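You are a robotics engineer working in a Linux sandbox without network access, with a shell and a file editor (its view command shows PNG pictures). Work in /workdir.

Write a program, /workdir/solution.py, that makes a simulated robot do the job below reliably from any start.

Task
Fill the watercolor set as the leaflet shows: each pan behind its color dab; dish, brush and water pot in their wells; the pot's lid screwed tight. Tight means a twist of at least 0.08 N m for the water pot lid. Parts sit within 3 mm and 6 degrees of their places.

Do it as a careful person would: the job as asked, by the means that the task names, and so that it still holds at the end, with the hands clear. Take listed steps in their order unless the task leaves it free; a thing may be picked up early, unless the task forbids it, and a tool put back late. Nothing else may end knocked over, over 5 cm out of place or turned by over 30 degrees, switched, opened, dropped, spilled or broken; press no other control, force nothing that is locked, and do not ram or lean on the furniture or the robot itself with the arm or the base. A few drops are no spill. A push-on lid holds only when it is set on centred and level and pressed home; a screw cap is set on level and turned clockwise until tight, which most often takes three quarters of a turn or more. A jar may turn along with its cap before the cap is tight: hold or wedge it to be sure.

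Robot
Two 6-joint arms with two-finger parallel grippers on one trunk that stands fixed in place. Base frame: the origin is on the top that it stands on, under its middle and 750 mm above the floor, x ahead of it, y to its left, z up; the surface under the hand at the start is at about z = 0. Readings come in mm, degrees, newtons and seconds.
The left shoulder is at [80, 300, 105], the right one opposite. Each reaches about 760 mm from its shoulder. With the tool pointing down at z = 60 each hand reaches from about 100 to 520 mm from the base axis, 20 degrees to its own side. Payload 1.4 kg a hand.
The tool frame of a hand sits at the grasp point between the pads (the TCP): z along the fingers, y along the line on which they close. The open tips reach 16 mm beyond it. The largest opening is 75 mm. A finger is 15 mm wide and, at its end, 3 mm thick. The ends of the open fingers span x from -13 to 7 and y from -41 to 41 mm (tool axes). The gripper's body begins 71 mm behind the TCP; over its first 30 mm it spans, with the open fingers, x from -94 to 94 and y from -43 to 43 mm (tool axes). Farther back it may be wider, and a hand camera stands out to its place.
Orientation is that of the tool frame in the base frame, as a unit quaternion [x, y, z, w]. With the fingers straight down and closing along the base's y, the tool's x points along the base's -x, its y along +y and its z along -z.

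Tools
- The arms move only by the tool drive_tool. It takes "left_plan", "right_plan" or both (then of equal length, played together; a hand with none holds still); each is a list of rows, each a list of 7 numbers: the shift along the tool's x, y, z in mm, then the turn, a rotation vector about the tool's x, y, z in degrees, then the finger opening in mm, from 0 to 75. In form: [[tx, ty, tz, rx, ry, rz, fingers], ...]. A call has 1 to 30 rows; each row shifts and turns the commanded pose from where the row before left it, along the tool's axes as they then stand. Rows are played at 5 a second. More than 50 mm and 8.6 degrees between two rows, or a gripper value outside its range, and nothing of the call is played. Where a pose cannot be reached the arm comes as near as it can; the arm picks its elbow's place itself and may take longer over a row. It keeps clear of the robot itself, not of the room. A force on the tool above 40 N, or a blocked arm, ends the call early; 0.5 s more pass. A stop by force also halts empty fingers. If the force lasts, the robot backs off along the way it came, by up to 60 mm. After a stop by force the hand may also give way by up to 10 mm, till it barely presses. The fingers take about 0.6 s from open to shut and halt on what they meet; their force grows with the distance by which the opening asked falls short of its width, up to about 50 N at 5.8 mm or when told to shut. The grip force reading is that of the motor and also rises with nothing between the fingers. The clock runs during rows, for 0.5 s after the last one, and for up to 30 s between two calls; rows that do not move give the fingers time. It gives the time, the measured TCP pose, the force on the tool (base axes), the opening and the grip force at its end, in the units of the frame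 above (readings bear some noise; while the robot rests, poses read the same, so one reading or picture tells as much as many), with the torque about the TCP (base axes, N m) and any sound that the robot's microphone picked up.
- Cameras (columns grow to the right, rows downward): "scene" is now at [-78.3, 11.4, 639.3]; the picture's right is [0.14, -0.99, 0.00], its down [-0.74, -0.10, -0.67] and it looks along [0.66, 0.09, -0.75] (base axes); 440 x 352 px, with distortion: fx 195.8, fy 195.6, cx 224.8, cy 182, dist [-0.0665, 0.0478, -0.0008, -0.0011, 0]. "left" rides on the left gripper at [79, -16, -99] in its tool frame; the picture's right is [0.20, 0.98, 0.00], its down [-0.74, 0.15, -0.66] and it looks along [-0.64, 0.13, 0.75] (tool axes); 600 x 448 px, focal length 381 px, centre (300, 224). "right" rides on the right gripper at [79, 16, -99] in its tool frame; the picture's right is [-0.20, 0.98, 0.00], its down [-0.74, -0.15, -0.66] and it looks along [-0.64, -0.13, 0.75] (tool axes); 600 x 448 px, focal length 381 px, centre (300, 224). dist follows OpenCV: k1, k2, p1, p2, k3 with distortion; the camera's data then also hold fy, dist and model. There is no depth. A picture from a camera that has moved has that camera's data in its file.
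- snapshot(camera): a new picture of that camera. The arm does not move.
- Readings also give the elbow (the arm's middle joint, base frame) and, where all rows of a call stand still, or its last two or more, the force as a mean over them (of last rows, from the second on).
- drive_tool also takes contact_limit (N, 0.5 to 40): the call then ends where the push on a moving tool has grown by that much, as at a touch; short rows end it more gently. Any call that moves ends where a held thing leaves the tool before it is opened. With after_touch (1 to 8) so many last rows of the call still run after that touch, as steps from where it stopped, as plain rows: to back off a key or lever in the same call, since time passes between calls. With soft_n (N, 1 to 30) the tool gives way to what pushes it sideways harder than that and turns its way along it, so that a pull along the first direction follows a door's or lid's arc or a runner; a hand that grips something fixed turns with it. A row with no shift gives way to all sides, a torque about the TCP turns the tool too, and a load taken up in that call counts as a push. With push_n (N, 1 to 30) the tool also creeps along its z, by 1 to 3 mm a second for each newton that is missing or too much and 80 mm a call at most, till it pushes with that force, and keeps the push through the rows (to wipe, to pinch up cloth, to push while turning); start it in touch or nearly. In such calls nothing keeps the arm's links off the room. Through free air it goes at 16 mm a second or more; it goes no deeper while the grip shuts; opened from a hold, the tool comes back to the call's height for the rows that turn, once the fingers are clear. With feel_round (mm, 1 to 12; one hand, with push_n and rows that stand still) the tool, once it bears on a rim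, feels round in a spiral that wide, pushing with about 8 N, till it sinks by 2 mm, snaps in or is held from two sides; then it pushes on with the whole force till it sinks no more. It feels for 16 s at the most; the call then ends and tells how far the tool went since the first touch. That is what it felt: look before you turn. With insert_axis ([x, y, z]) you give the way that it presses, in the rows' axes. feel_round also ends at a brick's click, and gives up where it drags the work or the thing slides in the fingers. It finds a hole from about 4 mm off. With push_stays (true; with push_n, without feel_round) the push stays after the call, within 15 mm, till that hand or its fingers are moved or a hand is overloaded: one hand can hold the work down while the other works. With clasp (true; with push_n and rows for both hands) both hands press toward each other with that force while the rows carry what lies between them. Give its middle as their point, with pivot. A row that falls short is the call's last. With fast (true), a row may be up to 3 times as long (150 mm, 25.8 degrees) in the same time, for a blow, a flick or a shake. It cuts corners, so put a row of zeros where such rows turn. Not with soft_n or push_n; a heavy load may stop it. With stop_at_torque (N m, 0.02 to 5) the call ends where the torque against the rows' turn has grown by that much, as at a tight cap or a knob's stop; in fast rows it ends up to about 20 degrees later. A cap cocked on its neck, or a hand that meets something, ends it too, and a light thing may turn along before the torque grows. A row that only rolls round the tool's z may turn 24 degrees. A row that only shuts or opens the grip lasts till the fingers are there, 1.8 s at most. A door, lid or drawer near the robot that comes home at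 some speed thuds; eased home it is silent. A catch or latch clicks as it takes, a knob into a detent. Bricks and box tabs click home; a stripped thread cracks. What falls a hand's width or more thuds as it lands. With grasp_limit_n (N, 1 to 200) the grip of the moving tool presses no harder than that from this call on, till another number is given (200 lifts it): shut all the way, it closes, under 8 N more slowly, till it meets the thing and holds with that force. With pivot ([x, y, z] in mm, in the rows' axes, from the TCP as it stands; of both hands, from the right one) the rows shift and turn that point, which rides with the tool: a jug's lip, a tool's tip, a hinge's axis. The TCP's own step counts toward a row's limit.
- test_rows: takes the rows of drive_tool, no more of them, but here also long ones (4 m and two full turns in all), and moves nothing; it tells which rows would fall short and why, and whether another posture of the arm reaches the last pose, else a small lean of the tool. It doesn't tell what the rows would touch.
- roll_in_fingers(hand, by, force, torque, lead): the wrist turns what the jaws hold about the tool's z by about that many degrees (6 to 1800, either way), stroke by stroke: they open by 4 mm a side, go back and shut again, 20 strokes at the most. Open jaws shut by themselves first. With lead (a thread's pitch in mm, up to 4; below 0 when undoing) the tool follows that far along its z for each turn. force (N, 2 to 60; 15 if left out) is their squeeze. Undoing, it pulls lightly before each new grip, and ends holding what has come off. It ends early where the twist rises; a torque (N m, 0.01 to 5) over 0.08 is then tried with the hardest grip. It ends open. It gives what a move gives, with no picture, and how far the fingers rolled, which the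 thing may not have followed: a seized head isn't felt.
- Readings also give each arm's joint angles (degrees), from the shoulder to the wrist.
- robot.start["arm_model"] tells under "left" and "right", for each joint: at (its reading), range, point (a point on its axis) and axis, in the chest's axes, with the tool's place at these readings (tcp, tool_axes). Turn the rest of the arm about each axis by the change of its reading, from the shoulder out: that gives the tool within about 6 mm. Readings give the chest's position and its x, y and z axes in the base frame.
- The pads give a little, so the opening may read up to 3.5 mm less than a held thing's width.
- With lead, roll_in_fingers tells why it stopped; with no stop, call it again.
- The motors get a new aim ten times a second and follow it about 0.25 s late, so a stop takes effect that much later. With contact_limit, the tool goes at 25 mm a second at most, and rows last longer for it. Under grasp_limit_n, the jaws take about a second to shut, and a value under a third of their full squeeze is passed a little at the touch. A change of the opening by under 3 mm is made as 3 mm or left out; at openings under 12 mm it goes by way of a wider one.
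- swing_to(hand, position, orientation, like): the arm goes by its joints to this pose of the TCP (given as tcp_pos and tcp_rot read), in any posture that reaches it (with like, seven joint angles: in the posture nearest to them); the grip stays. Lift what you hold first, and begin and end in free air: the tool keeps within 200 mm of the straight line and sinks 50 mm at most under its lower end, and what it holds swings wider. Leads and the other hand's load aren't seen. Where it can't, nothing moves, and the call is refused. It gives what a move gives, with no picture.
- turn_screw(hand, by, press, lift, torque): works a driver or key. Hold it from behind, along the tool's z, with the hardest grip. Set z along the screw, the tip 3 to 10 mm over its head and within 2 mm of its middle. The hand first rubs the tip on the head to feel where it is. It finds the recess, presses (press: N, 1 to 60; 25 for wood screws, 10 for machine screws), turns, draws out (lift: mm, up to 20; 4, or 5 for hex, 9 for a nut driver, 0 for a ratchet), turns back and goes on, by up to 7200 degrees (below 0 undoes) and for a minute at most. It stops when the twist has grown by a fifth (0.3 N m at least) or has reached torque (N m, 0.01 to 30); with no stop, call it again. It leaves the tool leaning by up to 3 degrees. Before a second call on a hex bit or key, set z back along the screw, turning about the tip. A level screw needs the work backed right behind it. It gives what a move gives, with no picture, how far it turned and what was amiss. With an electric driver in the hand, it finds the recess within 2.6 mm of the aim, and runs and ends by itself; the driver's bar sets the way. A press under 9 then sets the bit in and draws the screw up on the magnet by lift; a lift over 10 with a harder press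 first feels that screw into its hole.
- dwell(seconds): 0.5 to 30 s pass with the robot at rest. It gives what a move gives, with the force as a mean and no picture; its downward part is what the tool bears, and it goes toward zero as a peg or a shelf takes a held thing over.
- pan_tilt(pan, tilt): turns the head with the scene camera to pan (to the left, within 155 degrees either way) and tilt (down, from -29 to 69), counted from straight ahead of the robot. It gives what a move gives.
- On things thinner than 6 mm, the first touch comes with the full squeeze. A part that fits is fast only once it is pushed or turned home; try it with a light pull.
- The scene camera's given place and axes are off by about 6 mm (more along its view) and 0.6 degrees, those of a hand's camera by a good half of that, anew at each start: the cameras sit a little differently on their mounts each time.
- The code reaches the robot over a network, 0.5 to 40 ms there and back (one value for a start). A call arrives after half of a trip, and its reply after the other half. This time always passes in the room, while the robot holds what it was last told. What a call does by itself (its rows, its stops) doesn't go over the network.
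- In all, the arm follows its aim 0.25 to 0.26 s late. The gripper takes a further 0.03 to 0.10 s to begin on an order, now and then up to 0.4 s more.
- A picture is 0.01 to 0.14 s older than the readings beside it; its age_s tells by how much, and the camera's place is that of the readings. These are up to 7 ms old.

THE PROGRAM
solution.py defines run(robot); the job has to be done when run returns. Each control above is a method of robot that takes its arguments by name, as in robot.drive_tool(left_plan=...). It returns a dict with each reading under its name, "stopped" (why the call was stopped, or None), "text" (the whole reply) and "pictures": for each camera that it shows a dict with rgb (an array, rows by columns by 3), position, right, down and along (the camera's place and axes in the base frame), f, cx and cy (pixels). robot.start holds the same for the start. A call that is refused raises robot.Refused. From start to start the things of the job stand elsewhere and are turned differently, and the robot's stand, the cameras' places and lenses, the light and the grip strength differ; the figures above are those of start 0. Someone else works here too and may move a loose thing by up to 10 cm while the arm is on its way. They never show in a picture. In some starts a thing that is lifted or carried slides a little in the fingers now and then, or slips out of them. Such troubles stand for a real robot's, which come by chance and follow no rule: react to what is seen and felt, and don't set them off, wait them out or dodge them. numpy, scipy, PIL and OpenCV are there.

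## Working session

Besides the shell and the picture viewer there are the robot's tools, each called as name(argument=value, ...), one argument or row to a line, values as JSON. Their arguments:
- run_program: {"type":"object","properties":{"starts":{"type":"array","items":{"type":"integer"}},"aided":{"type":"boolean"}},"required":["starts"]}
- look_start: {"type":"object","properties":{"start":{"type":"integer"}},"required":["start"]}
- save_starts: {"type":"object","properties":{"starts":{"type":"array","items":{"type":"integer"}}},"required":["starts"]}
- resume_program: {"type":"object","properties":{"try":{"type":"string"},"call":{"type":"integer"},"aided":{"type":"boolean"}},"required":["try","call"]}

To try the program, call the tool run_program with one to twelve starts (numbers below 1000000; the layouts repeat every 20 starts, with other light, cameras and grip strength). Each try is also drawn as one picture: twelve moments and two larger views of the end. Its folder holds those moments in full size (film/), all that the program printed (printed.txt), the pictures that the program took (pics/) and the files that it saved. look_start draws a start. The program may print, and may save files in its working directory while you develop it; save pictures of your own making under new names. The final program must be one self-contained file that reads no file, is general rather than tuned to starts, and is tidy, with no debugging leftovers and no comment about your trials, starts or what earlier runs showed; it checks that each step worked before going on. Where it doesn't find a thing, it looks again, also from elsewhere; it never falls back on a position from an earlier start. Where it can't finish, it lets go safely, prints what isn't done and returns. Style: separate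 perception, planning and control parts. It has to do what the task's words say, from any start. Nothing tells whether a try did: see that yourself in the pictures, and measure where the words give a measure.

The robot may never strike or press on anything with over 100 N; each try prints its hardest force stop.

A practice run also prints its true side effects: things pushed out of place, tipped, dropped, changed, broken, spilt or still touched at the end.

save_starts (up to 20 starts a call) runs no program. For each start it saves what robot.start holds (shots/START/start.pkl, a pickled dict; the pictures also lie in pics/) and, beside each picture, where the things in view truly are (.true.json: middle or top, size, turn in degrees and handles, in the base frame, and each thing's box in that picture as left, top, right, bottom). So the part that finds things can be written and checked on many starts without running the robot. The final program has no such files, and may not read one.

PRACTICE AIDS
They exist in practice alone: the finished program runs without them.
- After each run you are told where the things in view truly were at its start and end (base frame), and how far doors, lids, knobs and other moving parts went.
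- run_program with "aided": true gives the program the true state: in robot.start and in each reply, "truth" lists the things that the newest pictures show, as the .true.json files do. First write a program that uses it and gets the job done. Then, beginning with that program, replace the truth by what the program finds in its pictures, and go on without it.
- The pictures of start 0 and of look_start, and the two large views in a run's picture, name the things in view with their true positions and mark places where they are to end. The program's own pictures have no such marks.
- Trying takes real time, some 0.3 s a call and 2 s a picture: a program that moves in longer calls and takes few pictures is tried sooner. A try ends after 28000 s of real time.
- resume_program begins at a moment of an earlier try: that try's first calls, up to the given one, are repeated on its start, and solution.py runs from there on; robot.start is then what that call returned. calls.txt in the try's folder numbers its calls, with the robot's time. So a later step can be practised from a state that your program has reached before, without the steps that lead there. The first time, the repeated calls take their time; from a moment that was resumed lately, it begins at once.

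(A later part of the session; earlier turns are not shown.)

```bash
cd /workdir; ls; ls src dev runs; wc -l src/*.py
```

```text
dev
pics
runs
shots
solution.py
src
start0
v
dev:
V.pkl
V2.pkl
__pycache__
ba.py
ba2.py
base.py
cols.pkl
dbg.py
ef.py
f1.py
f2.py
g1.py
g2.py
ke.py
ke2.py
ke2f.py
ke3.py
ke4.py
kin.py
meas.py
meas2.py
meas3.py
meas4.py
meas5.py
mont.py
sol.py
t_br.py
t_cal.py
t_cal2.py
t_cal3.py
t_det.py
t_kin.py
views.pkl

runs:
002_start1
003_start0
004_start0
004_start13
004_start15
005_start9
006_start0

src:
build.py
p0_head.py
p1_edges.py
p2_kin.py
p3_marks.py
p4_shapes.py
p5_scene.py
p6_plan.py
p7_arm.py
    4 src/build.py
  150 src/p0_head.py
  261 src/p1_edges.py
  150 src/p2_kin.py
   94 src/p3_marks.py
  295 src/p4_shapes.py
  163 src/p5_scene.py
  257 src/p6_plan.py
  122 src/p7_arm.py
 1496 total
```

```bash
cd /workdir; cat src/p0_head.py src/p1_edges.py
```

```text
"""Fill the watercolor set: pans, brush, dish, water pot and the pot's lid.

All work is done in the *set frame*: its origin lies on the table under the middle of the wooden
holder, x points away from the robot, y to the left and z up. Lengths are in mm, angles in degrees.
The arms' readings are several degrees off, so each hand camera picture of the holder or the board
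also calibrates its arm.
"""
import itertools
from dataclasses import dataclass, field
from typing import NamedTuple

import cv2
import numpy as np
from scipy.ndimage import gaussian_filter1d
from scipy.optimize import linear_sum_assignment
from scipy.spatial import ConvexHull
from scipy.spatial.transform import Rotation

# ======================================================================================
# Dimensions of the set and of the hand
# ======================================================================================

BOARD_MIDDLE, BOARD_HALF, BOARD_TOP, BOARD_RIM = np.array([20.0, 0.0]), np.array([135.0, 440.0]), 12.0, 6.1
REST_MIDDLE, REST_HALF, REST_FLOOR, REST_TOP = (124.5, 0.0), (8.5, 39.0), 19.0, 25.0  # the brush's two rests
HOLDER_HALF, HOLDER_TOP = np.array([70.0, 135.0]), 30.0
PAN_WELLS = [(x, 112.0 - 29.0 * k) for x in (46.0, -6.0) for k in range(6)]  # in the leaflet's order
PAN_WELL_HALF = (16.33, 11.33)
DAB_OFFSET, DAB_HALF = -22.5, (4.0, 9.8)
BRUSH_WELL, BRUSH_WELL_HALF = (-51.9, 40.0), (4.35, 71.5)
DISH_WELL, DISH_WELL_RADIUS = (-29.9, -94.1), 26.4
POT_WELL, POT_WELL_HALF = (38.1, -98.1), (18.33, 18.33)
PAN_WELL_DEPTH, BRUSH_WELL_DEPTH, DISH_WELL_DEPTH, POT_WELL_DEPTH = 6.0, 4.7, 5.0, 12.0
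LID_DEPTH = 9.0  # how far the tight lid reaches down the neck
LEAFLET_FOOT, LEAFLET_LEAN = 166.0, 24.0

FULL_OPENING = 75.0
# A finger's outline as its camera sees it (tool axes; y counts outward from the jaw's face).
FINGER_OUTLINE = np.array([[6.03, 22.35, -48.0], [5.74, 7.61, -12.24], [5.68, 2.69, 15.58],
                           [4.39, 0.25, 16.03], [-7.62, -0.35, 13.05], [-68.0, 3.08, -55.0]])
# A finger's cross-sections: z, far x, inner y, outer y.
FINGER_SECTIONS = [(16.0, -6.5, 0.0, 2.7), (-12.0, -30.0, 1.0, 7.6), (-50.0, -64.0, 3.0, 23.0),
                   (-66.0, -76.0, 3.5, 25.0)]
FINGER_NEAR_X = 6.0


# ======================================================================================
# Geometry
# ======================================================================================

X_AXIS, Y_AXIS, UP = np.eye(3)


def turn(vector):
    """Rotation matrix of a rotation vector in degrees."""
    return cv2.Rodrigues(np.radians(np.asarray(vector, float)))[0]


def turn_vector(matrix):
    return np.degrees(Rotation.from_matrix(matrix).as_rotvec())


def pose(position=(0, 0, 0), rotation=None):
    result = np.eye(4)
    result[:3, 3] = position
    if rotation is not None:
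        result[:3, :3] = rotation
    return result


def flat_pose(x, y, z, yaw=0.0):
    return pose((x, y, z), turn((0, 0, yaw)))


def inverse(frame):
    return np.linalg.inv(frame)


def place_points(frame, points):
    return np.asarray(points, float) @ frame[:3, :3].T + frame[:3, 3]


def shifted(frame, shift):
    """The frame (or stack of frames) moved along the outer axes."""
    result = np.array(frame)
    result[..., :3, 3] += shift
    return result


def nudged(frame, twist):
    """The frame shifted by twist[:3] and turned about its own origin by twist[3:] (outer axes)."""
    return pose(frame[:3, 3] + twist[:3], turn(twist[3:]) @ frame[:3, :3])


def twist_between(start, end):
    """The twist for which nudged(start, twist) is end."""
    return np.r_[end[:3, 3] - start[:3, 3], turn_vector(end[:3, :3] @ start[:3, :3].T)]


def apart(first, second):
    """Distance and angle between two poses."""
    twist = twist_between(first, second)
    return np.linalg.norm(twist[:3]), np.linalg.norm(twist[3:])


def unit(vector):
    vector = np.asarray(vector, float)
    return vector / np.maximum(np.linalg.norm(vector, axis=-1, keepdims=True), 1e-9)


def angle_between(first, second):
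    return np.degrees(np.arccos(np.clip(unit(first) @ unit(second), -1, 1)))


def pointing_down(yaw, pitch=0.0, roll=0.0):
    """Tool rotation with the fingers down, the camera looking toward yaw, the fingers pitched that way."""
    return turn((0, 0, yaw)) @ turn((0, -pitch, 0)) @ turn((roll, 0, 0)) @ np.diag([-1.0, 1.0, -1.0])


def spread(*deviations):
    """Covariance of independent values with these standard deviations."""
    return np.diag(np.square(np.concatenate([np.atleast_1d(d) for d in deviations]).astype(float)))


def box_corners(half, bottom, top):
    return np.array(list(itertools.product((-half[0], half[0]), (-half[1], half[1]), (bottom, top))), float)


def cylinder_corners(radius, bottom, top):
    angles = np.radians(np.arange(0, 360, 22.5))
    return np.array([(radius * np.cos(a), radius * np.sin(a), z) for a in angles for z in (bottom, top)])


def finger_pieces(gap):
    """Corners of the convex pieces of both fingers, in the tool frame."""
    pieces = []
    for side in (1, -1):
        rings = [[(x, side * (gap / 2 + y), z) for x in (FINGER_NEAR_X, far) for y in (inner, outer)]
                 for z, far, inner, outer in FINGER_SECTIONS]
        pieces += [np.array(lower + upper) for lower, upper in zip(rings, rings[1:])]
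    return pieces


def ground_height(x, y):
    """Height of what a part would rest on at these places."""
    tops = ((BOARD_MIDDLE, BOARD_HALF, BOARD_TOP), ((0, 0), HOLDER_HALF, HOLDER_TOP),
            (REST_MIDDLE, (3, REST_HALF[1]), REST_FLOOR))
    return np.max([top * ((np.abs(x - middle[0]) < half[0]) & (np.abs(y - middle[1]) < half[1]))
                   for middle, half, top in tops], axis=0)


# ======================================================================================
# Perception: pictures and edge fitting
# ======================================================================================

ANY_CHANGE = np.zeros(3)
BRIGHTER = unit([0.3, 0.59, 0.11])
WOODIER = unit([0.8, 0.5, 0.15])
WHITER = unit([0.45, 0.6, 0.66])
YELLOWER = unit([0.5, 0.55, -0.65])


class Edges(NamedTuple):
    """Points on a model's edges, each with the edge's direction, a vector toward the edge's outer
    side and the color change expected toward that side."""
    points: np.ndarray
    along: np.ndarray
    outward: np.ndarray
    change: np.ndarray

    @staticmethod
    def join(pieces):
        return Edges(*(np.concatenate(column) for column in zip(*pieces)))

    def select(self, keep):
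        return Edges(*(column[keep] for column in self))

    def placed(self, frame):
        rotation = frame[:3, :3].T
        return Edges(place_points(frame, self.points), self.along @ rotation, self.outward @ rotation, self.change)


def line_edges(start, end, outward, change, count, span=(0.08, 0.92)):
    start, end = np.asarray(start, float), np.asarray(end, float)
    points = start + np.linspace(*span, count)[:, None] * (end - start)
    return Edges(points, *(np.tile(np.asarray(v, float), (count, 1)) for v in (unit(end - start), outward, change)))


def rectangle_edges(middle, half, z, change, spacing, corner=1.5):
    pieces = []
    for axis, side in itertools.product((0, 1), (1, -1)):
        outward, along = side * np.eye(3)[axis], np.eye(3)[1 - axis]
        centre, reach = np.r_[middle, z] + outward * half[axis], half[1 - axis] - corner
        count = max(2, int(2 * reach / spacing) + 1)
        pieces.append(line_edges(centre - along * reach, centre + along * reach, outward, change, count, (0, 1)))
    return Edges.join(pieces)


def ring_edges(middle, radius, z, change, count):
    angles = np.linspace(0, 2 * np.pi, count, endpoint=False)
    outward = np.c_[np.cos(angles), np.sin(angles), np.zeros(count)]
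    return Edges(np.r_[middle, z] + radius * outward, np.cross(UP, outward), outward, np.tile(change, (count, 1)))


def box_silhouette(half, bottom, top, eye, change, spacing):
    """The edges that bound an upright box as it is seen from eye."""
    middle, half = np.array([0, 0, (bottom + top) / 2]), np.r_[half, (top - bottom) / 2]
    pieces = []
    for (i, j, k), a, b in itertools.product(((0, 1, 2), (0, 2, 1), (1, 2, 0)), (1, -1), (1, -1)):
        if (a * (eye - middle)[i] > half[i]) != (b * (eye - middle)[j] > half[j]):
            outward = a * np.eye(3)[i] + b * np.eye(3)[j]
            centre, along = middle + outward * half, np.eye(3)[k] * half[k]
            count = max(2, int(2 * half[k] / spacing))
            pieces.append(line_edges(centre - along, centre + along, outward, change, count, (0.12, 0.88)))
    return Edges.join(pieces)


def cone_sides(radii, heights, eye, change, count):
    """The two lines that bound a cylinder or a slim cone as it is seen from eye."""
    offset = np.arccos(np.clip(radii[0] / max(np.hypot(*eye[:2]), 1e-6), -1, 1))
    pieces = []
    for angle in np.arctan2(eye[1], eye[0]) + np.array([offset, -offset]):
        outward = np.array([np.cos(angle), np.sin(angle), 0])
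        start, end = (outward * r + UP * z for r, z in zip(radii, heights))
        pieces.append(line_edges(start, end, outward, change, count))
    return Edges.join(pieces)


def cylinder_silhouette(radius, bottom, top, eye, change, count):
    pieces = [cone_sides((radius, radius), (bottom, top), eye, change, 2)]
    for z, side in ((top, 1), (bottom, -1)):
        ring = ring_edges((0, 0), radius, z, change, count)
        wall_seen = ring.outward @ eye > radius
        ring = ring._replace(outward=ring.outward + side * UP)
        pieces.append(ring.select(wall_seen != (side * (eye[2] - z) > 0)))
    return Edges.join(pieces)


class Solid:
    """A convex body that hides what lies behind it."""

    def __init__(self, corners, margin):
        planes = np.unique(ConvexHull(corners).equations.round(6), axis=0)
        self.normals, self.offsets = planes[:, :3], planes[:, 3] - margin

    def hides(self, points, eye):
        start, rate = self.normals @ eye + self.offsets, (points - eye) @ self.normals.T
        crossing = -start / np.where(np.abs(rate) < 1e-9, 1e-9, rate)
        enters = np.where(rate < 0, crossing, 0).max(axis=1)
        leaves = np.where(rate >= 0, crossing, 1).min(axis=1)
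        return enters < leaves


def in_sight(points, eye, solids):
    seen = np.ones(len(points), bool)
    for solid in solids:
        seen &= ~solid.hides(points, eye)
    return seen


def sample(image, pixels):
    """The image's values at these pixels (an array whose last axis holds column and row)."""
    grid = pixels.reshape(len(pixels), -1, 2).astype(np.float32)
    values = [cv2.remap(image, grid[i:i + 30000], None, cv2.INTER_LINEAR, borderMode=cv2.BORDER_REPLICATE)
              for i in range(0, len(grid), 30000)]
    return np.concatenate(values).reshape(*pixels.shape[:-1], -1)


class Picture:
    """A hand camera's picture with the camera's pose and the bodies that block its view."""
    BODY_ROW = 385  # the gripper's body fills the rows from here on

    def __init__(self, data, camera):
        self.rgb = data["rgb"].astype(np.float32)
        self.size = np.array(self.rgb.shape[1::-1])
        self.focal, self.centre = data["f"], np.array([data["cx"] - 0.5, data["cy"] - 1.0])
        self.camera = camera
        self.blockers = []
        self._slopes = None

    @property
    def eye(self):
        return self.camera[:3, 3]

    def project(self, points):
        local = (points - self.eye) @ self.camera[:3, :3]
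        depth = np.maximum(local[..., 2:], 1.0)
        return local[..., :2] / depth * self.focal + self.centre

    def on_plane(self, pixels, height):
        """Where the rays through these pixels meet the level plane at this height."""
        pixels = np.asarray(pixels, float)
        rays = np.concatenate([(pixels - self.centre) / self.focal, np.ones(pixels.shape[:-1] + (1,))], axis=-1)
        rays = rays @ self.camera[:3, :3].T
        return self.eye + rays * (height - self.eye[2]) / np.minimum(rays[..., 2:], -1e-3)

    def swing(self, point, shift):
        """The turn about the eye that moves a point by this many pixels."""
        ray = self.camera[:3, :3] @ np.r_[(self.project(point) + shift - self.centre) / self.focal, 1]
        return pose(self.eye, turn(np.degrees(np.cross(unit(point - self.eye), unit(ray))))) @ pose(-self.eye)

    def within(self, pixels, border=4):
        return ((pixels >= border) & (pixels <= (self.size[0] - 1 - border, self.BODY_ROW))).all(axis=-1)

    def shows(self, points, border=4):
        shown = self.within(self.project(points), border) & ((points - self.eye) @ self.camera[:3, 2] > 20)
        shown[shown] = in_sight(points[shown], self.eye, self.blockers)
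        return shown

    def trace(self, edges):
        """Pixels of the edge points, and the edges' normals in the picture."""
        pixels = self.project(edges.points)
        normals = unit(self.project(edges.points + 0.2 * edges.along) - pixels)[:, ::-1] * (1, -1)
        outward = self.project(edges.points + 0.2 * edges.outward) - pixels
        return pixels, normals * np.where((normals * outward).sum(axis=1, keepdims=True) < 0, -1, 1)

    def crossings(self, pixels, normals, change, reach):
        """Offsets and strengths of the three best edges that cross each normal within reach."""
        steps = np.arange(-reach - 2, reach + 2.01, 0.5)
        sideways = (normals[:, ::-1] * (1, -1))[:, None, None] * np.arange(-1.5, 2)[:, None]
        profile = sample(self.rgb, (pixels[:, None] + normals[:, None] * steps[:, None])[:, :, None] + sideways)
        strength = edge_strength(2 * gaussian_filter1d(profile.mean(axis=2), 1.3, axis=1, order=1), change)
        before, here, after = strength[:, :-2], strength[:, 1:-1], strength[:, 2:]
        peaks = np.where((here > before) & (here >= after) & (np.abs(steps[1:-1]) <= reach), here, 0)
        offsets = steps[1:-1] + 0.25 * (before - after) / np.minimum(before - 2 * here + after, -1e-6)
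        best = np.argsort(-peaks, axis=1)[:, :3]
        return np.take_along_axis(offsets, best, 1), np.take_along_axis(peaks, best, 1)

    def match(self, pixels, normals, change):
        """How well blurred edges bear out each of many placements; pixels is points x placements x 2."""
        if self._slopes is None:
            smooth = cv2.GaussianBlur(self.rgb, (0, 0), 2.0)
            self._slopes = [cv2.Sobel(smooth, -1, *order, scale=0.125) for order in ((1, 0), (0, 1))]
        slope = sum(sample(self._slopes[k], pixels) * normals[:, None, k:k + 1] for k in (0, 1))
        strength = edge_strength(slope, change)
        return (strength / (np.abs(strength) + 5) * self.within(pixels)).sum(axis=0)

    def best_shift(self, edges, radius, step):
        """The shift in the picture that lays these edges best on those seen, and its score."""
        pixels, normals = self.trace(edges)
        offsets = np.arange(-(radius // step), radius // step + 1) * float(step)
        shifts = np.array(list(itertools.product(offsets, offsets)))
        scores = self.match(pixels[:, None] + shifts, normals, edges.change)
        return shifts[scores.argmax()], scores.max()

    def color_at(self, points):
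        """Median color over those of the points that the picture shows, or None if they are too few."""
        shown = self.shows(points)
        if shown.sum() < min(12, 0.5 * len(points)):
            return None
        return np.median(sample(self.rgb, self.project(points[shown])), axis=0)


def edge_strength(slope, change):
    """Color slopes (points x places x 3) measured along the expected change, or by size if none is."""
    directed = np.einsum("npc,nc->np", slope, change.astype(slope.dtype))
    return np.where(change.any(axis=1)[:, None], directed, np.linalg.norm(slope, axis=2))


class Fit(NamedTuple):
    pose: np.ndarray
    information: np.ndarray  # what the pictures alone tell about a twist of the pose
    support: float           # share of the visible edge points that lie on an edge
    weakest: float           # the same share among the edges that face the least supported way
    count: int               # how many edge points were visible


def fit_edges(views, start, covariance, reaches=(8, 4, 2), expected=None):
    """Moves a model from start until its edges lie on those in the pictures.

    views holds pairs of a picture and a function that gives the model's edges as seen from a point
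    of the model's frame. covariance tells how far the pose may lie from expected (or start).
    """
    current, expected = start, start if expected is None else expected
    prior = np.linalg.inv(covariance)
    for reach in reaches:
        found = []
        for picture, model in views:
            edges = model(place_points(inverse(current), picture.eye))
            edges = edges.select(picture.shows(place_points(current, edges.points)))
            if len(edges.points):
                pixels, normals = picture.trace(edges.placed(current))
                offsets, strengths = picture.crossings(pixels, normals, edges.change, reach)
                places = (pixels * normals).sum(axis=1, keepdims=True) + offsets
                found.append((picture, edges.points, normals, places, np.clip((strengths - 2) / 10, 0, 1)))
        if not found:
            return Fit(start, np.zeros((6, 6)), 0.0, 0.0, 0)
        for scale in np.maximum(reach / np.linspace(2, 4, 4), 0.6):
            rates, misses, trust = map(np.concatenate, zip(*(edge_misses(current, scale, *f) for f in found)))
            weighted = rates.T * trust / (1 + (misses / scale) ** 2) ** 2 / (0.7 * scale) ** 2
            information = weighted @ rates
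            pull = weighted @ misses + prior @ twist_between(current, expected)
            current = nudged(current, np.linalg.solve(information + prior, pull))
    support = np.minimum(4 * trust, 1) * np.exp(-(misses / 1.1) ** 2)
    normals = np.concatenate([f[2] for f in found])
    alike = normals @ normals.T > 0.85
    weakest = np.min((alike @ support + 2 * support.mean()) / (alike.sum(axis=1) + 2))
    return Fit(current, information, float(support.mean()), float(weakest), len(misses))


def edge_misses(frame, scale, picture, points, normals, places, trust):
    """For each edge point: how its pixel follows a twist, and miss and trust of its likeliest crossing."""
    points = place_points(frame, points)
    misses = places - (picture.project(points) * normals).sum(axis=1, keepdims=True)
    choice = np.arange(len(points)), (trust / (1 + (misses / scale) ** 2) ** 2).argmax(axis=1)
    local = (points - picture.eye) @ picture.camera[:3, :3]
    depth = np.maximum(local[:, 2:], 1.0)
    slope = np.c_[normals, -(normals * local[:, :2]).sum(axis=1, keepdims=True) / depth] * picture.focal / depth
    slope = slope @ picture.camera[:3, :3].T
    return np.c_[slope, np.radians(np.cross(points - frame[:3, 3], slope))], misses[choice], trust[choice]
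```

```bash
cd /workdir; cat src/p2_kin.py src/p3_marks.py
```

```text
# ======================================================================================
# Perception: where the hands truly are
# ======================================================================================

class Chain:
    """The nominal kinematics of one arm in the base frame: a yaw joint, three pitch joints, a
    sideways wrist joint and a roll joint."""

    def __init__(self, model, chest):
        used = [i for i, (low, high) in enumerate(model["range"]) if high > low]
        self.used = used
        self.home, self.limits = np.array(model["at"])[used], np.array(model["range"])[used]
        self.points, self.axes = np.array(model["point"])[used] + chest, unit(np.array(model["axis"])[used])
        tool_axes = Rotation.from_matrix(np.array(model["tool_axes"]).T).as_matrix()
        self.tool = pose(np.array(model["tcp"]) + chest, tool_axes)
        self.foot = self.points[0]

        self.straight = np.r_[0, self.home[1:4], 90, 0]
        tool, points, axes = self.forward(self.straight)
        wrist = points[5] + axes[5] * ((points[4] - points[5]) @ axes[5])
        self.wrist_in_tool = place_points(inverse(tool), wrist)
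        planar = [complex(p[0] - self.foot[0], p[2]) for p in (*points[1:4], wrist)]
        self.shoulder, self.links = planar[0], np.diff(planar)
        self.signs = np.sign([axes[0][2], axes[4] @ np.cross(tool[:3, 2], Y_AXIS), axes[5] @ tool[:3, 2]])

    def forward(self, joints):
        """The tool's pose, and a point on and the direction of each joint's axis."""
        moved, points, axes = np.eye(4), [], []
        for point, axis, angle in zip(self.points, self.axes, joints - self.home):
            points.append(place_points(moved, point))
            axes.append(moved[:3, :3] @ axis)
            rotation = turn(axis * angle)
            moved = moved @ pose(point - rotation @ point, rotation)
        return moved @ self.tool, np.array(points), np.array(axes)

    def solve(self, tools):
        """Joint angles for a stack of tool poses, and by how many degrees each keeps within reach."""
        wrist = tools[..., :3, :3] @ self.wrist_in_tool + tools[..., :3, 3]
        heading = np.arctan2(wrist[..., 1] - self.foot[1], wrist[..., 0] - self.foot[0])
        ahead = np.stack([np.cos(heading), np.sin(heading), 0 * heading], axis=-1)
        aside = np.cross(UP, ahead)
        fingers = tools[..., :3, 2]
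        last = np.angle((fingers * ahead).sum(-1) + 1j * fingers[..., 2])
        sideways = np.arcsin(np.clip((fingers * aside).sum(-1), -1, 1))
        level = unit(np.cross(aside, fingers))
        roll = np.arctan2(-(level * tools[..., :3, 1]).sum(-1), (level * tools[..., :3, 0]).sum(-1))

        radius = ((wrist - self.foot) * ahead).sum(-1)
        upper, fore, short = np.abs(self.links)
        span = radius + 1j * wrist[..., 2] - short * np.exp(1j * last) - self.shoulder
        length = np.clip(np.abs(span), 1.0, upper + fore - 0.01)
        first = np.angle(span) + np.arccos(np.clip((upper**2 + length**2 - fore**2) / (2 * upper * length), -1, 1))
        second = np.angle(span - upper * np.exp(1j * first))
        pitches = np.angle(self.links * np.exp(-1j * np.stack([first, second, last], axis=-1)))
        turns = np.stack([heading, sideways, roll], axis=-1) * self.signs
        joints = self.straight + np.degrees(np.concatenate(
            [turns[..., :1], np.diff(pitches, axis=-1, prepend=0), turns[..., 1:]], axis=-1))
        room = np.minimum(joints - self.limits[:, 0], self.limits[:, 1] - joints).min(axis=-1)
        return joints, np.minimum.reduce([room, (upper + fore - np.abs(span) - 4) / 2, (radius - 110) / 4])


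class Calibration:
    """A Kalman filter for the errors between an arm's readings and its hand's true pose."""
    BASE, OFFSET, SAG, TOOL, WANDER = slice(0, 6), slice(6, 12), slice(12, 18), slice(18, 24), slice(24, 30)
    WANDER_SPREAD = spread([0.5] * 3, [0.1] * 3)
    JITTER = spread([0] * 24, [0.15] * 3, [0.05] * 3)
    LINK_MASSES = (1.5, 1.0, 0.5, 0.4, 0.7)

    def __init__(self, chain, base):
        self.chain, self.base = chain, base
        self.state = np.zeros(30)
        self.state[self.SAG] = (0, 0.06, 0.22, 0.3, 0.6, 0)
        self.covariance = spread([14, 14, 4, 1, 1, 1.5], [0.5, 0.7, 1.2, 2.5, 1.5, 2.5],
                                 [0.01, 0.04, 0.2, 0.3, 0.5, 0.01], [0.7] * 3, [0.15] * 3, [0.5] * 3, [0.1] * 3)

    def _loads(self, tool, points, axes):
        """The torque of gravity about each joint, in N m."""
        middles = [(points[1] + points[2]) / 2, (points[2] + points[3]) / 2, points[4], points[5],
                   place_points(tool, (-30, 0, -110))]
        loads = np.zeros(6)
        for link, (middle, mass) in enumerate(zip(middles, self.LINK_MASSES), start=2):
            loads[:link] += (axes[:link] * np.cross(middle - points[:link], (0, 0, -0.00981 * mass))).sum(axis=1)
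        return loads

    def _foot_frame(self):
        foot = pose(self.chain.foot)
        return nudged(self.base @ foot, self.state[self.BASE]) @ inverse(foot)

    def _model(self, reading):
        joints = self.chain.solve(reading)[0]
        nominal, points, axes = self.chain.forward(joints)
        loads = self._loads(nominal, points, axes)
        bent, points, axes = self.chain.forward(joints + self.state[self.OFFSET] + self.state[self.SAG] * loads)
        base = self._foot_frame()
        tool = base @ bent @ inverse(nominal) @ reading @ nudged(np.eye(4), self.state[self.TOOL])
        return nudged(tool, self.state[self.WANDER]), place_points(base, points), axes @ base[:3, :3].T, loads

    def true_pose(self, reading):
        return self._model(reading)[0]

    def reading_for(self, tool):
        """What the arm reads when its tool truly has this pose."""
        reading = inverse(self._foot_frame()) @ tool
        for _ in range(4):
            reading = reading @ inverse(self.true_pose(reading)) @ tool
        return reading

    def rough_reading(self, near):
        """Frames (left, right) for which left @ tool @ right is about the reading for poses like near."""
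        twist = twist_between(inverse(self.base) @ near, self.reading_for(near))
        return shifted(inverse(self.base), twist[:3]), pose(rotation=turn(twist[3:] @ near[:3, :3]))

    def _rates(self, reading):
        """How a twist of the hand about the set frame's origin follows from a change of the state."""
        tool, points, axes, loads = self._model(reading)

        def rigid(origin, directions):
            return np.block([[directions, np.radians(np.cross(origin, directions.T)).T],
                             [np.zeros((3, 3)), directions]])

        joints = np.vstack([np.radians(np.cross(points, axes)).T, axes.T])
        return np.hstack([rigid(points[0], np.eye(3)), joints, joints * loads,
                          rigid(tool[:3, 3], tool[:3, :3]), rigid(tool[:3, 3], np.eye(3))])

    def doubt(self, reading):
        """Covariance of the hand's pose, as a twist about the set frame's origin."""
        rates = self._rates(reading)
        return rates @ (self.covariance + self.JITTER) @ rates.T

    def moved(self, distance):
        """Lets the small errors that the model does not explain drift with the way travelled."""
        keep = np.ones(30)
        keep[self.WANDER] = np.exp(-distance / 80)
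        self.state *= keep
        self.covariance *= np.outer(keep, keep)
        self.covariance[self.WANDER, self.WANDER] += (1 - keep[-1] ** 2) * self.WANDER_SPREAD

    def learn(self, reading, found, information):
        """Takes in the tool pose that an edge fit found, beginning at the predicted pose and its doubt."""
        def miss():
            return twist_between(np.eye(4), found @ inverse(self.true_pose(reading)))

        before, pull = self.state, np.linalg.solve(self.doubt(reading), miss())
        for _ in range(3):
            rates = self._rates(reading)
            gain = self.covariance @ rates.T @ np.linalg.inv(np.eye(6) + information @ self.doubt(reading))
            self.state = before + gain @ (information @ (miss() + rates @ (self.state - before)) + pull)
        self.covariance -= gain @ information @ rates @ self.covariance
        self.covariance = (self.covariance + self.covariance.T) / 2


# ======================================================================================
# Perception: the holder, the board and the fingers as landmarks
# ======================================================================================

def holder_edges():
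    pieces = [rectangle_edges((0, 0), HOLDER_HALF, HOLDER_TOP, -WOODIER, 9),
              rectangle_edges(BRUSH_WELL, BRUSH_WELL_HALF, HOLDER_TOP, WOODIER, 8),
              rectangle_edges(POT_WELL, POT_WELL_HALF, HOLDER_TOP, WOODIER, 5),
              ring_edges(DISH_WELL, DISH_WELL_RADIUS, HOLDER_TOP, WOODIER, 30)]
    for x, y in PAN_WELLS:
        pieces.append(rectangle_edges((x, y), PAN_WELL_HALF, HOLDER_TOP, WOODIER, 8, corner=3))
        pieces.append(rectangle_edges((x + DAB_OFFSET, y), DAB_HALF, HOLDER_TOP, ANY_CHANGE, 9, corner=3.2))
    return Edges.join(pieces)


LANDMARKS = Edges.join([holder_edges(),
                        rectangle_edges(BOARD_MIDDLE, BOARD_HALF - BOARD_RIM, BOARD_TOP + 0.3, WOODIER, 9)])
HOLDER_SOLID = Solid(box_corners(HOLDER_HALF, 0, HOLDER_TOP), -0.5)


def find_holder(data):
    """The set frame in the base frame as the head camera shows it, or None: wood amid the board's green."""
    cell, xs, ys = 4, np.arange(-60.0, 760, 4), np.arange(-720.0, 720, 4)
    ground = np.stack([*np.meshgrid(xs, ys, indexing="ij"), np.full((len(xs), len(ys)), HOLDER_TOP - 5)], axis=-1)
    local = (ground - data["position"]) @ np.array([data["right"], data["down"], data["along"]]).T
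    lens = np.array([[data["f"], 0, data["cx"]], [0, data.get("fy", data["f"]), data["cy"]], [0, 0, 1]])
    pixels = cv2.projectPoints(local.reshape(-1, 3), np.zeros(3), np.zeros(3), lens, data.get("dist"))[0]
    pixels = np.where(local[..., 2:] > 100, pixels.reshape(*ground.shape[:2], 2), -1).astype(np.float32)
    red, green, blue = np.log(cv2.remap(data["rgb"], pixels, None, cv2.INTER_LINEAR) + 8.0).transpose(2, 0, 1)
    wood = np.clip((red - blue - 0.2) / 0.2, 0, 1) * np.clip((red - green - 0.05) / 0.1, 0, 1)
    cloth = np.clip((green - red + 0.06) / 0.06, 0, 1) * (green > 3.3) * (green < 5.1)

    best = (0.0, None)
    window = np.stack(np.meshgrid(*[np.arange(-50, 51) * cell] * 2, indexing="ij"), axis=-1)
    for yaw in range(-30, 31, 3):
        beyond = np.abs(window @ turn((0, 0, yaw))[:2, :2]) - HOLDER_HALF
        inside, around = beyond.max(axis=-1) < 0, (beyond.max(axis=-1) > 8) & (beyond.max(axis=-1) < 36)
        score = (cv2.filter2D(wood - cloth, -1, inside / inside.sum(), borderType=cv2.BORDER_CONSTANT)
                 .clip(0) * cv2.filter2D(cloth - wood, -1, around / around.sum(), borderType=cv2.BORDER_CONSTANT))
        i, j = np.unravel_index(score.argmax(), score.shape)
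        if score[i, j] > best[0]:
            best = (score[i, j], flat_pose(xs[i], ys[j], 0, yaw))
    return best[1] if best[0] > 0.3 else None


def finger_edges(gap, eye):
    counts, spans = (10, 12, 2, 4, 16), ((0.25, 0.92), (0.08, 0.95), (0.35, 0.65), (0.25, 0.85), (0.04, 0.6))
    outwards = ((0, 1, 0), (0, 1, 0), (0, 0, 1), (0, -1, 0), (0, -1, 0))
    pieces = []
    for side in (1, -1):
        outline = (FINGER_OUTLINE + (0, gap / 2, 0)) * (1, side, 1)
        shown = 5 if gap / 2 - side * eye[1] > 6 else 3
        pieces += [line_edges(outline[i], outline[i + 1], np.multiply(outwards[i], (1, side, 1)), BRIGHTER,
                              counts[i], spans[i]) for i in range(shown)]
    return Edges.join(pieces)


def find_mount(shots, nominal):
    """The camera's pose in the frame of the fingers, from pairs of picture data and finger opening."""
    views = [(Picture(data, nominal), lambda eye, gap=gap: finger_edges(gap, eye)) for data, gap in shots]
    shifts = np.array(list(itertools.product(np.arange(-9, 9.1, 1.5), repeat=3)))
    scores = 0
    for picture, model in views:
        edges = model(picture.eye)
        pixels = picture.project(edges.points[:, None] + shifts)
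        scores = scores + picture.match(pixels, picture.trace(edges)[1], edges.change)
    fit = fit_edges(views, pose(shifts[scores.argmax()]), spread([3] * 3, [0.25] * 3), expected=np.eye(4))
    return inverse(fit.pose) @ nominal


def locate(picture, doubt, solids):
    """Fits the landmarks to a picture whose camera pose is this doubtful; the fit's pose is the set's."""
    landmarks = LANDMARKS.select(in_sight(LANDMARKS.points, picture.eye, solids))
    views = [(picture, lambda eye: landmarks)]
    edges = landmarks.select(picture.shows(landmarks.points))
    if len(edges.points) < 15:
        return Fit(np.eye(4), np.zeros((6, 6)), 0.0, 0.0, 0)
    middle = picture.on_plane(picture.project(edges.points).mean(axis=0), HOLDER_TOP)
    twists = np.random.default_rng(0).multivariate_normal(np.zeros(6), doubt, 40)
    guesses = [nudged(np.eye(4), twist) for twist in twists]
    shifts = np.array([picture.project(place_points(guess, middle)) - picture.project(middle) for guess in guesses])
    radius = min(3 * shifts.std(axis=0).max(), 110)
    fits = [fit_edges(views, np.eye(4), doubt, (10, 6, 3, 2))]
    if radius > 12 and (fits[0].support < 0.8 or radius > 30):
        few, starts = edges.select(slice(None, None, 1 + len(edges.points) // 150)), []
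        for guess, shift in list(zip(guesses, shifts))[:int(radius / 2)]:
            guess = picture.swing(place_points(guess, middle), -shift) @ guess
            shift, score = picture.best_shift(few.placed(guess), radius, 4)
            starts.append((score, picture.swing(middle, shift) @ guess))
        starts.sort(key=lambda start: -start[0])
        fits += [fit_edges(views, start, doubt, (14, 12, 10, 6, 3, 2), np.eye(4)) for _, start in starts[:8]]
    return max(fits, key=lambda fit: fit.support)
```

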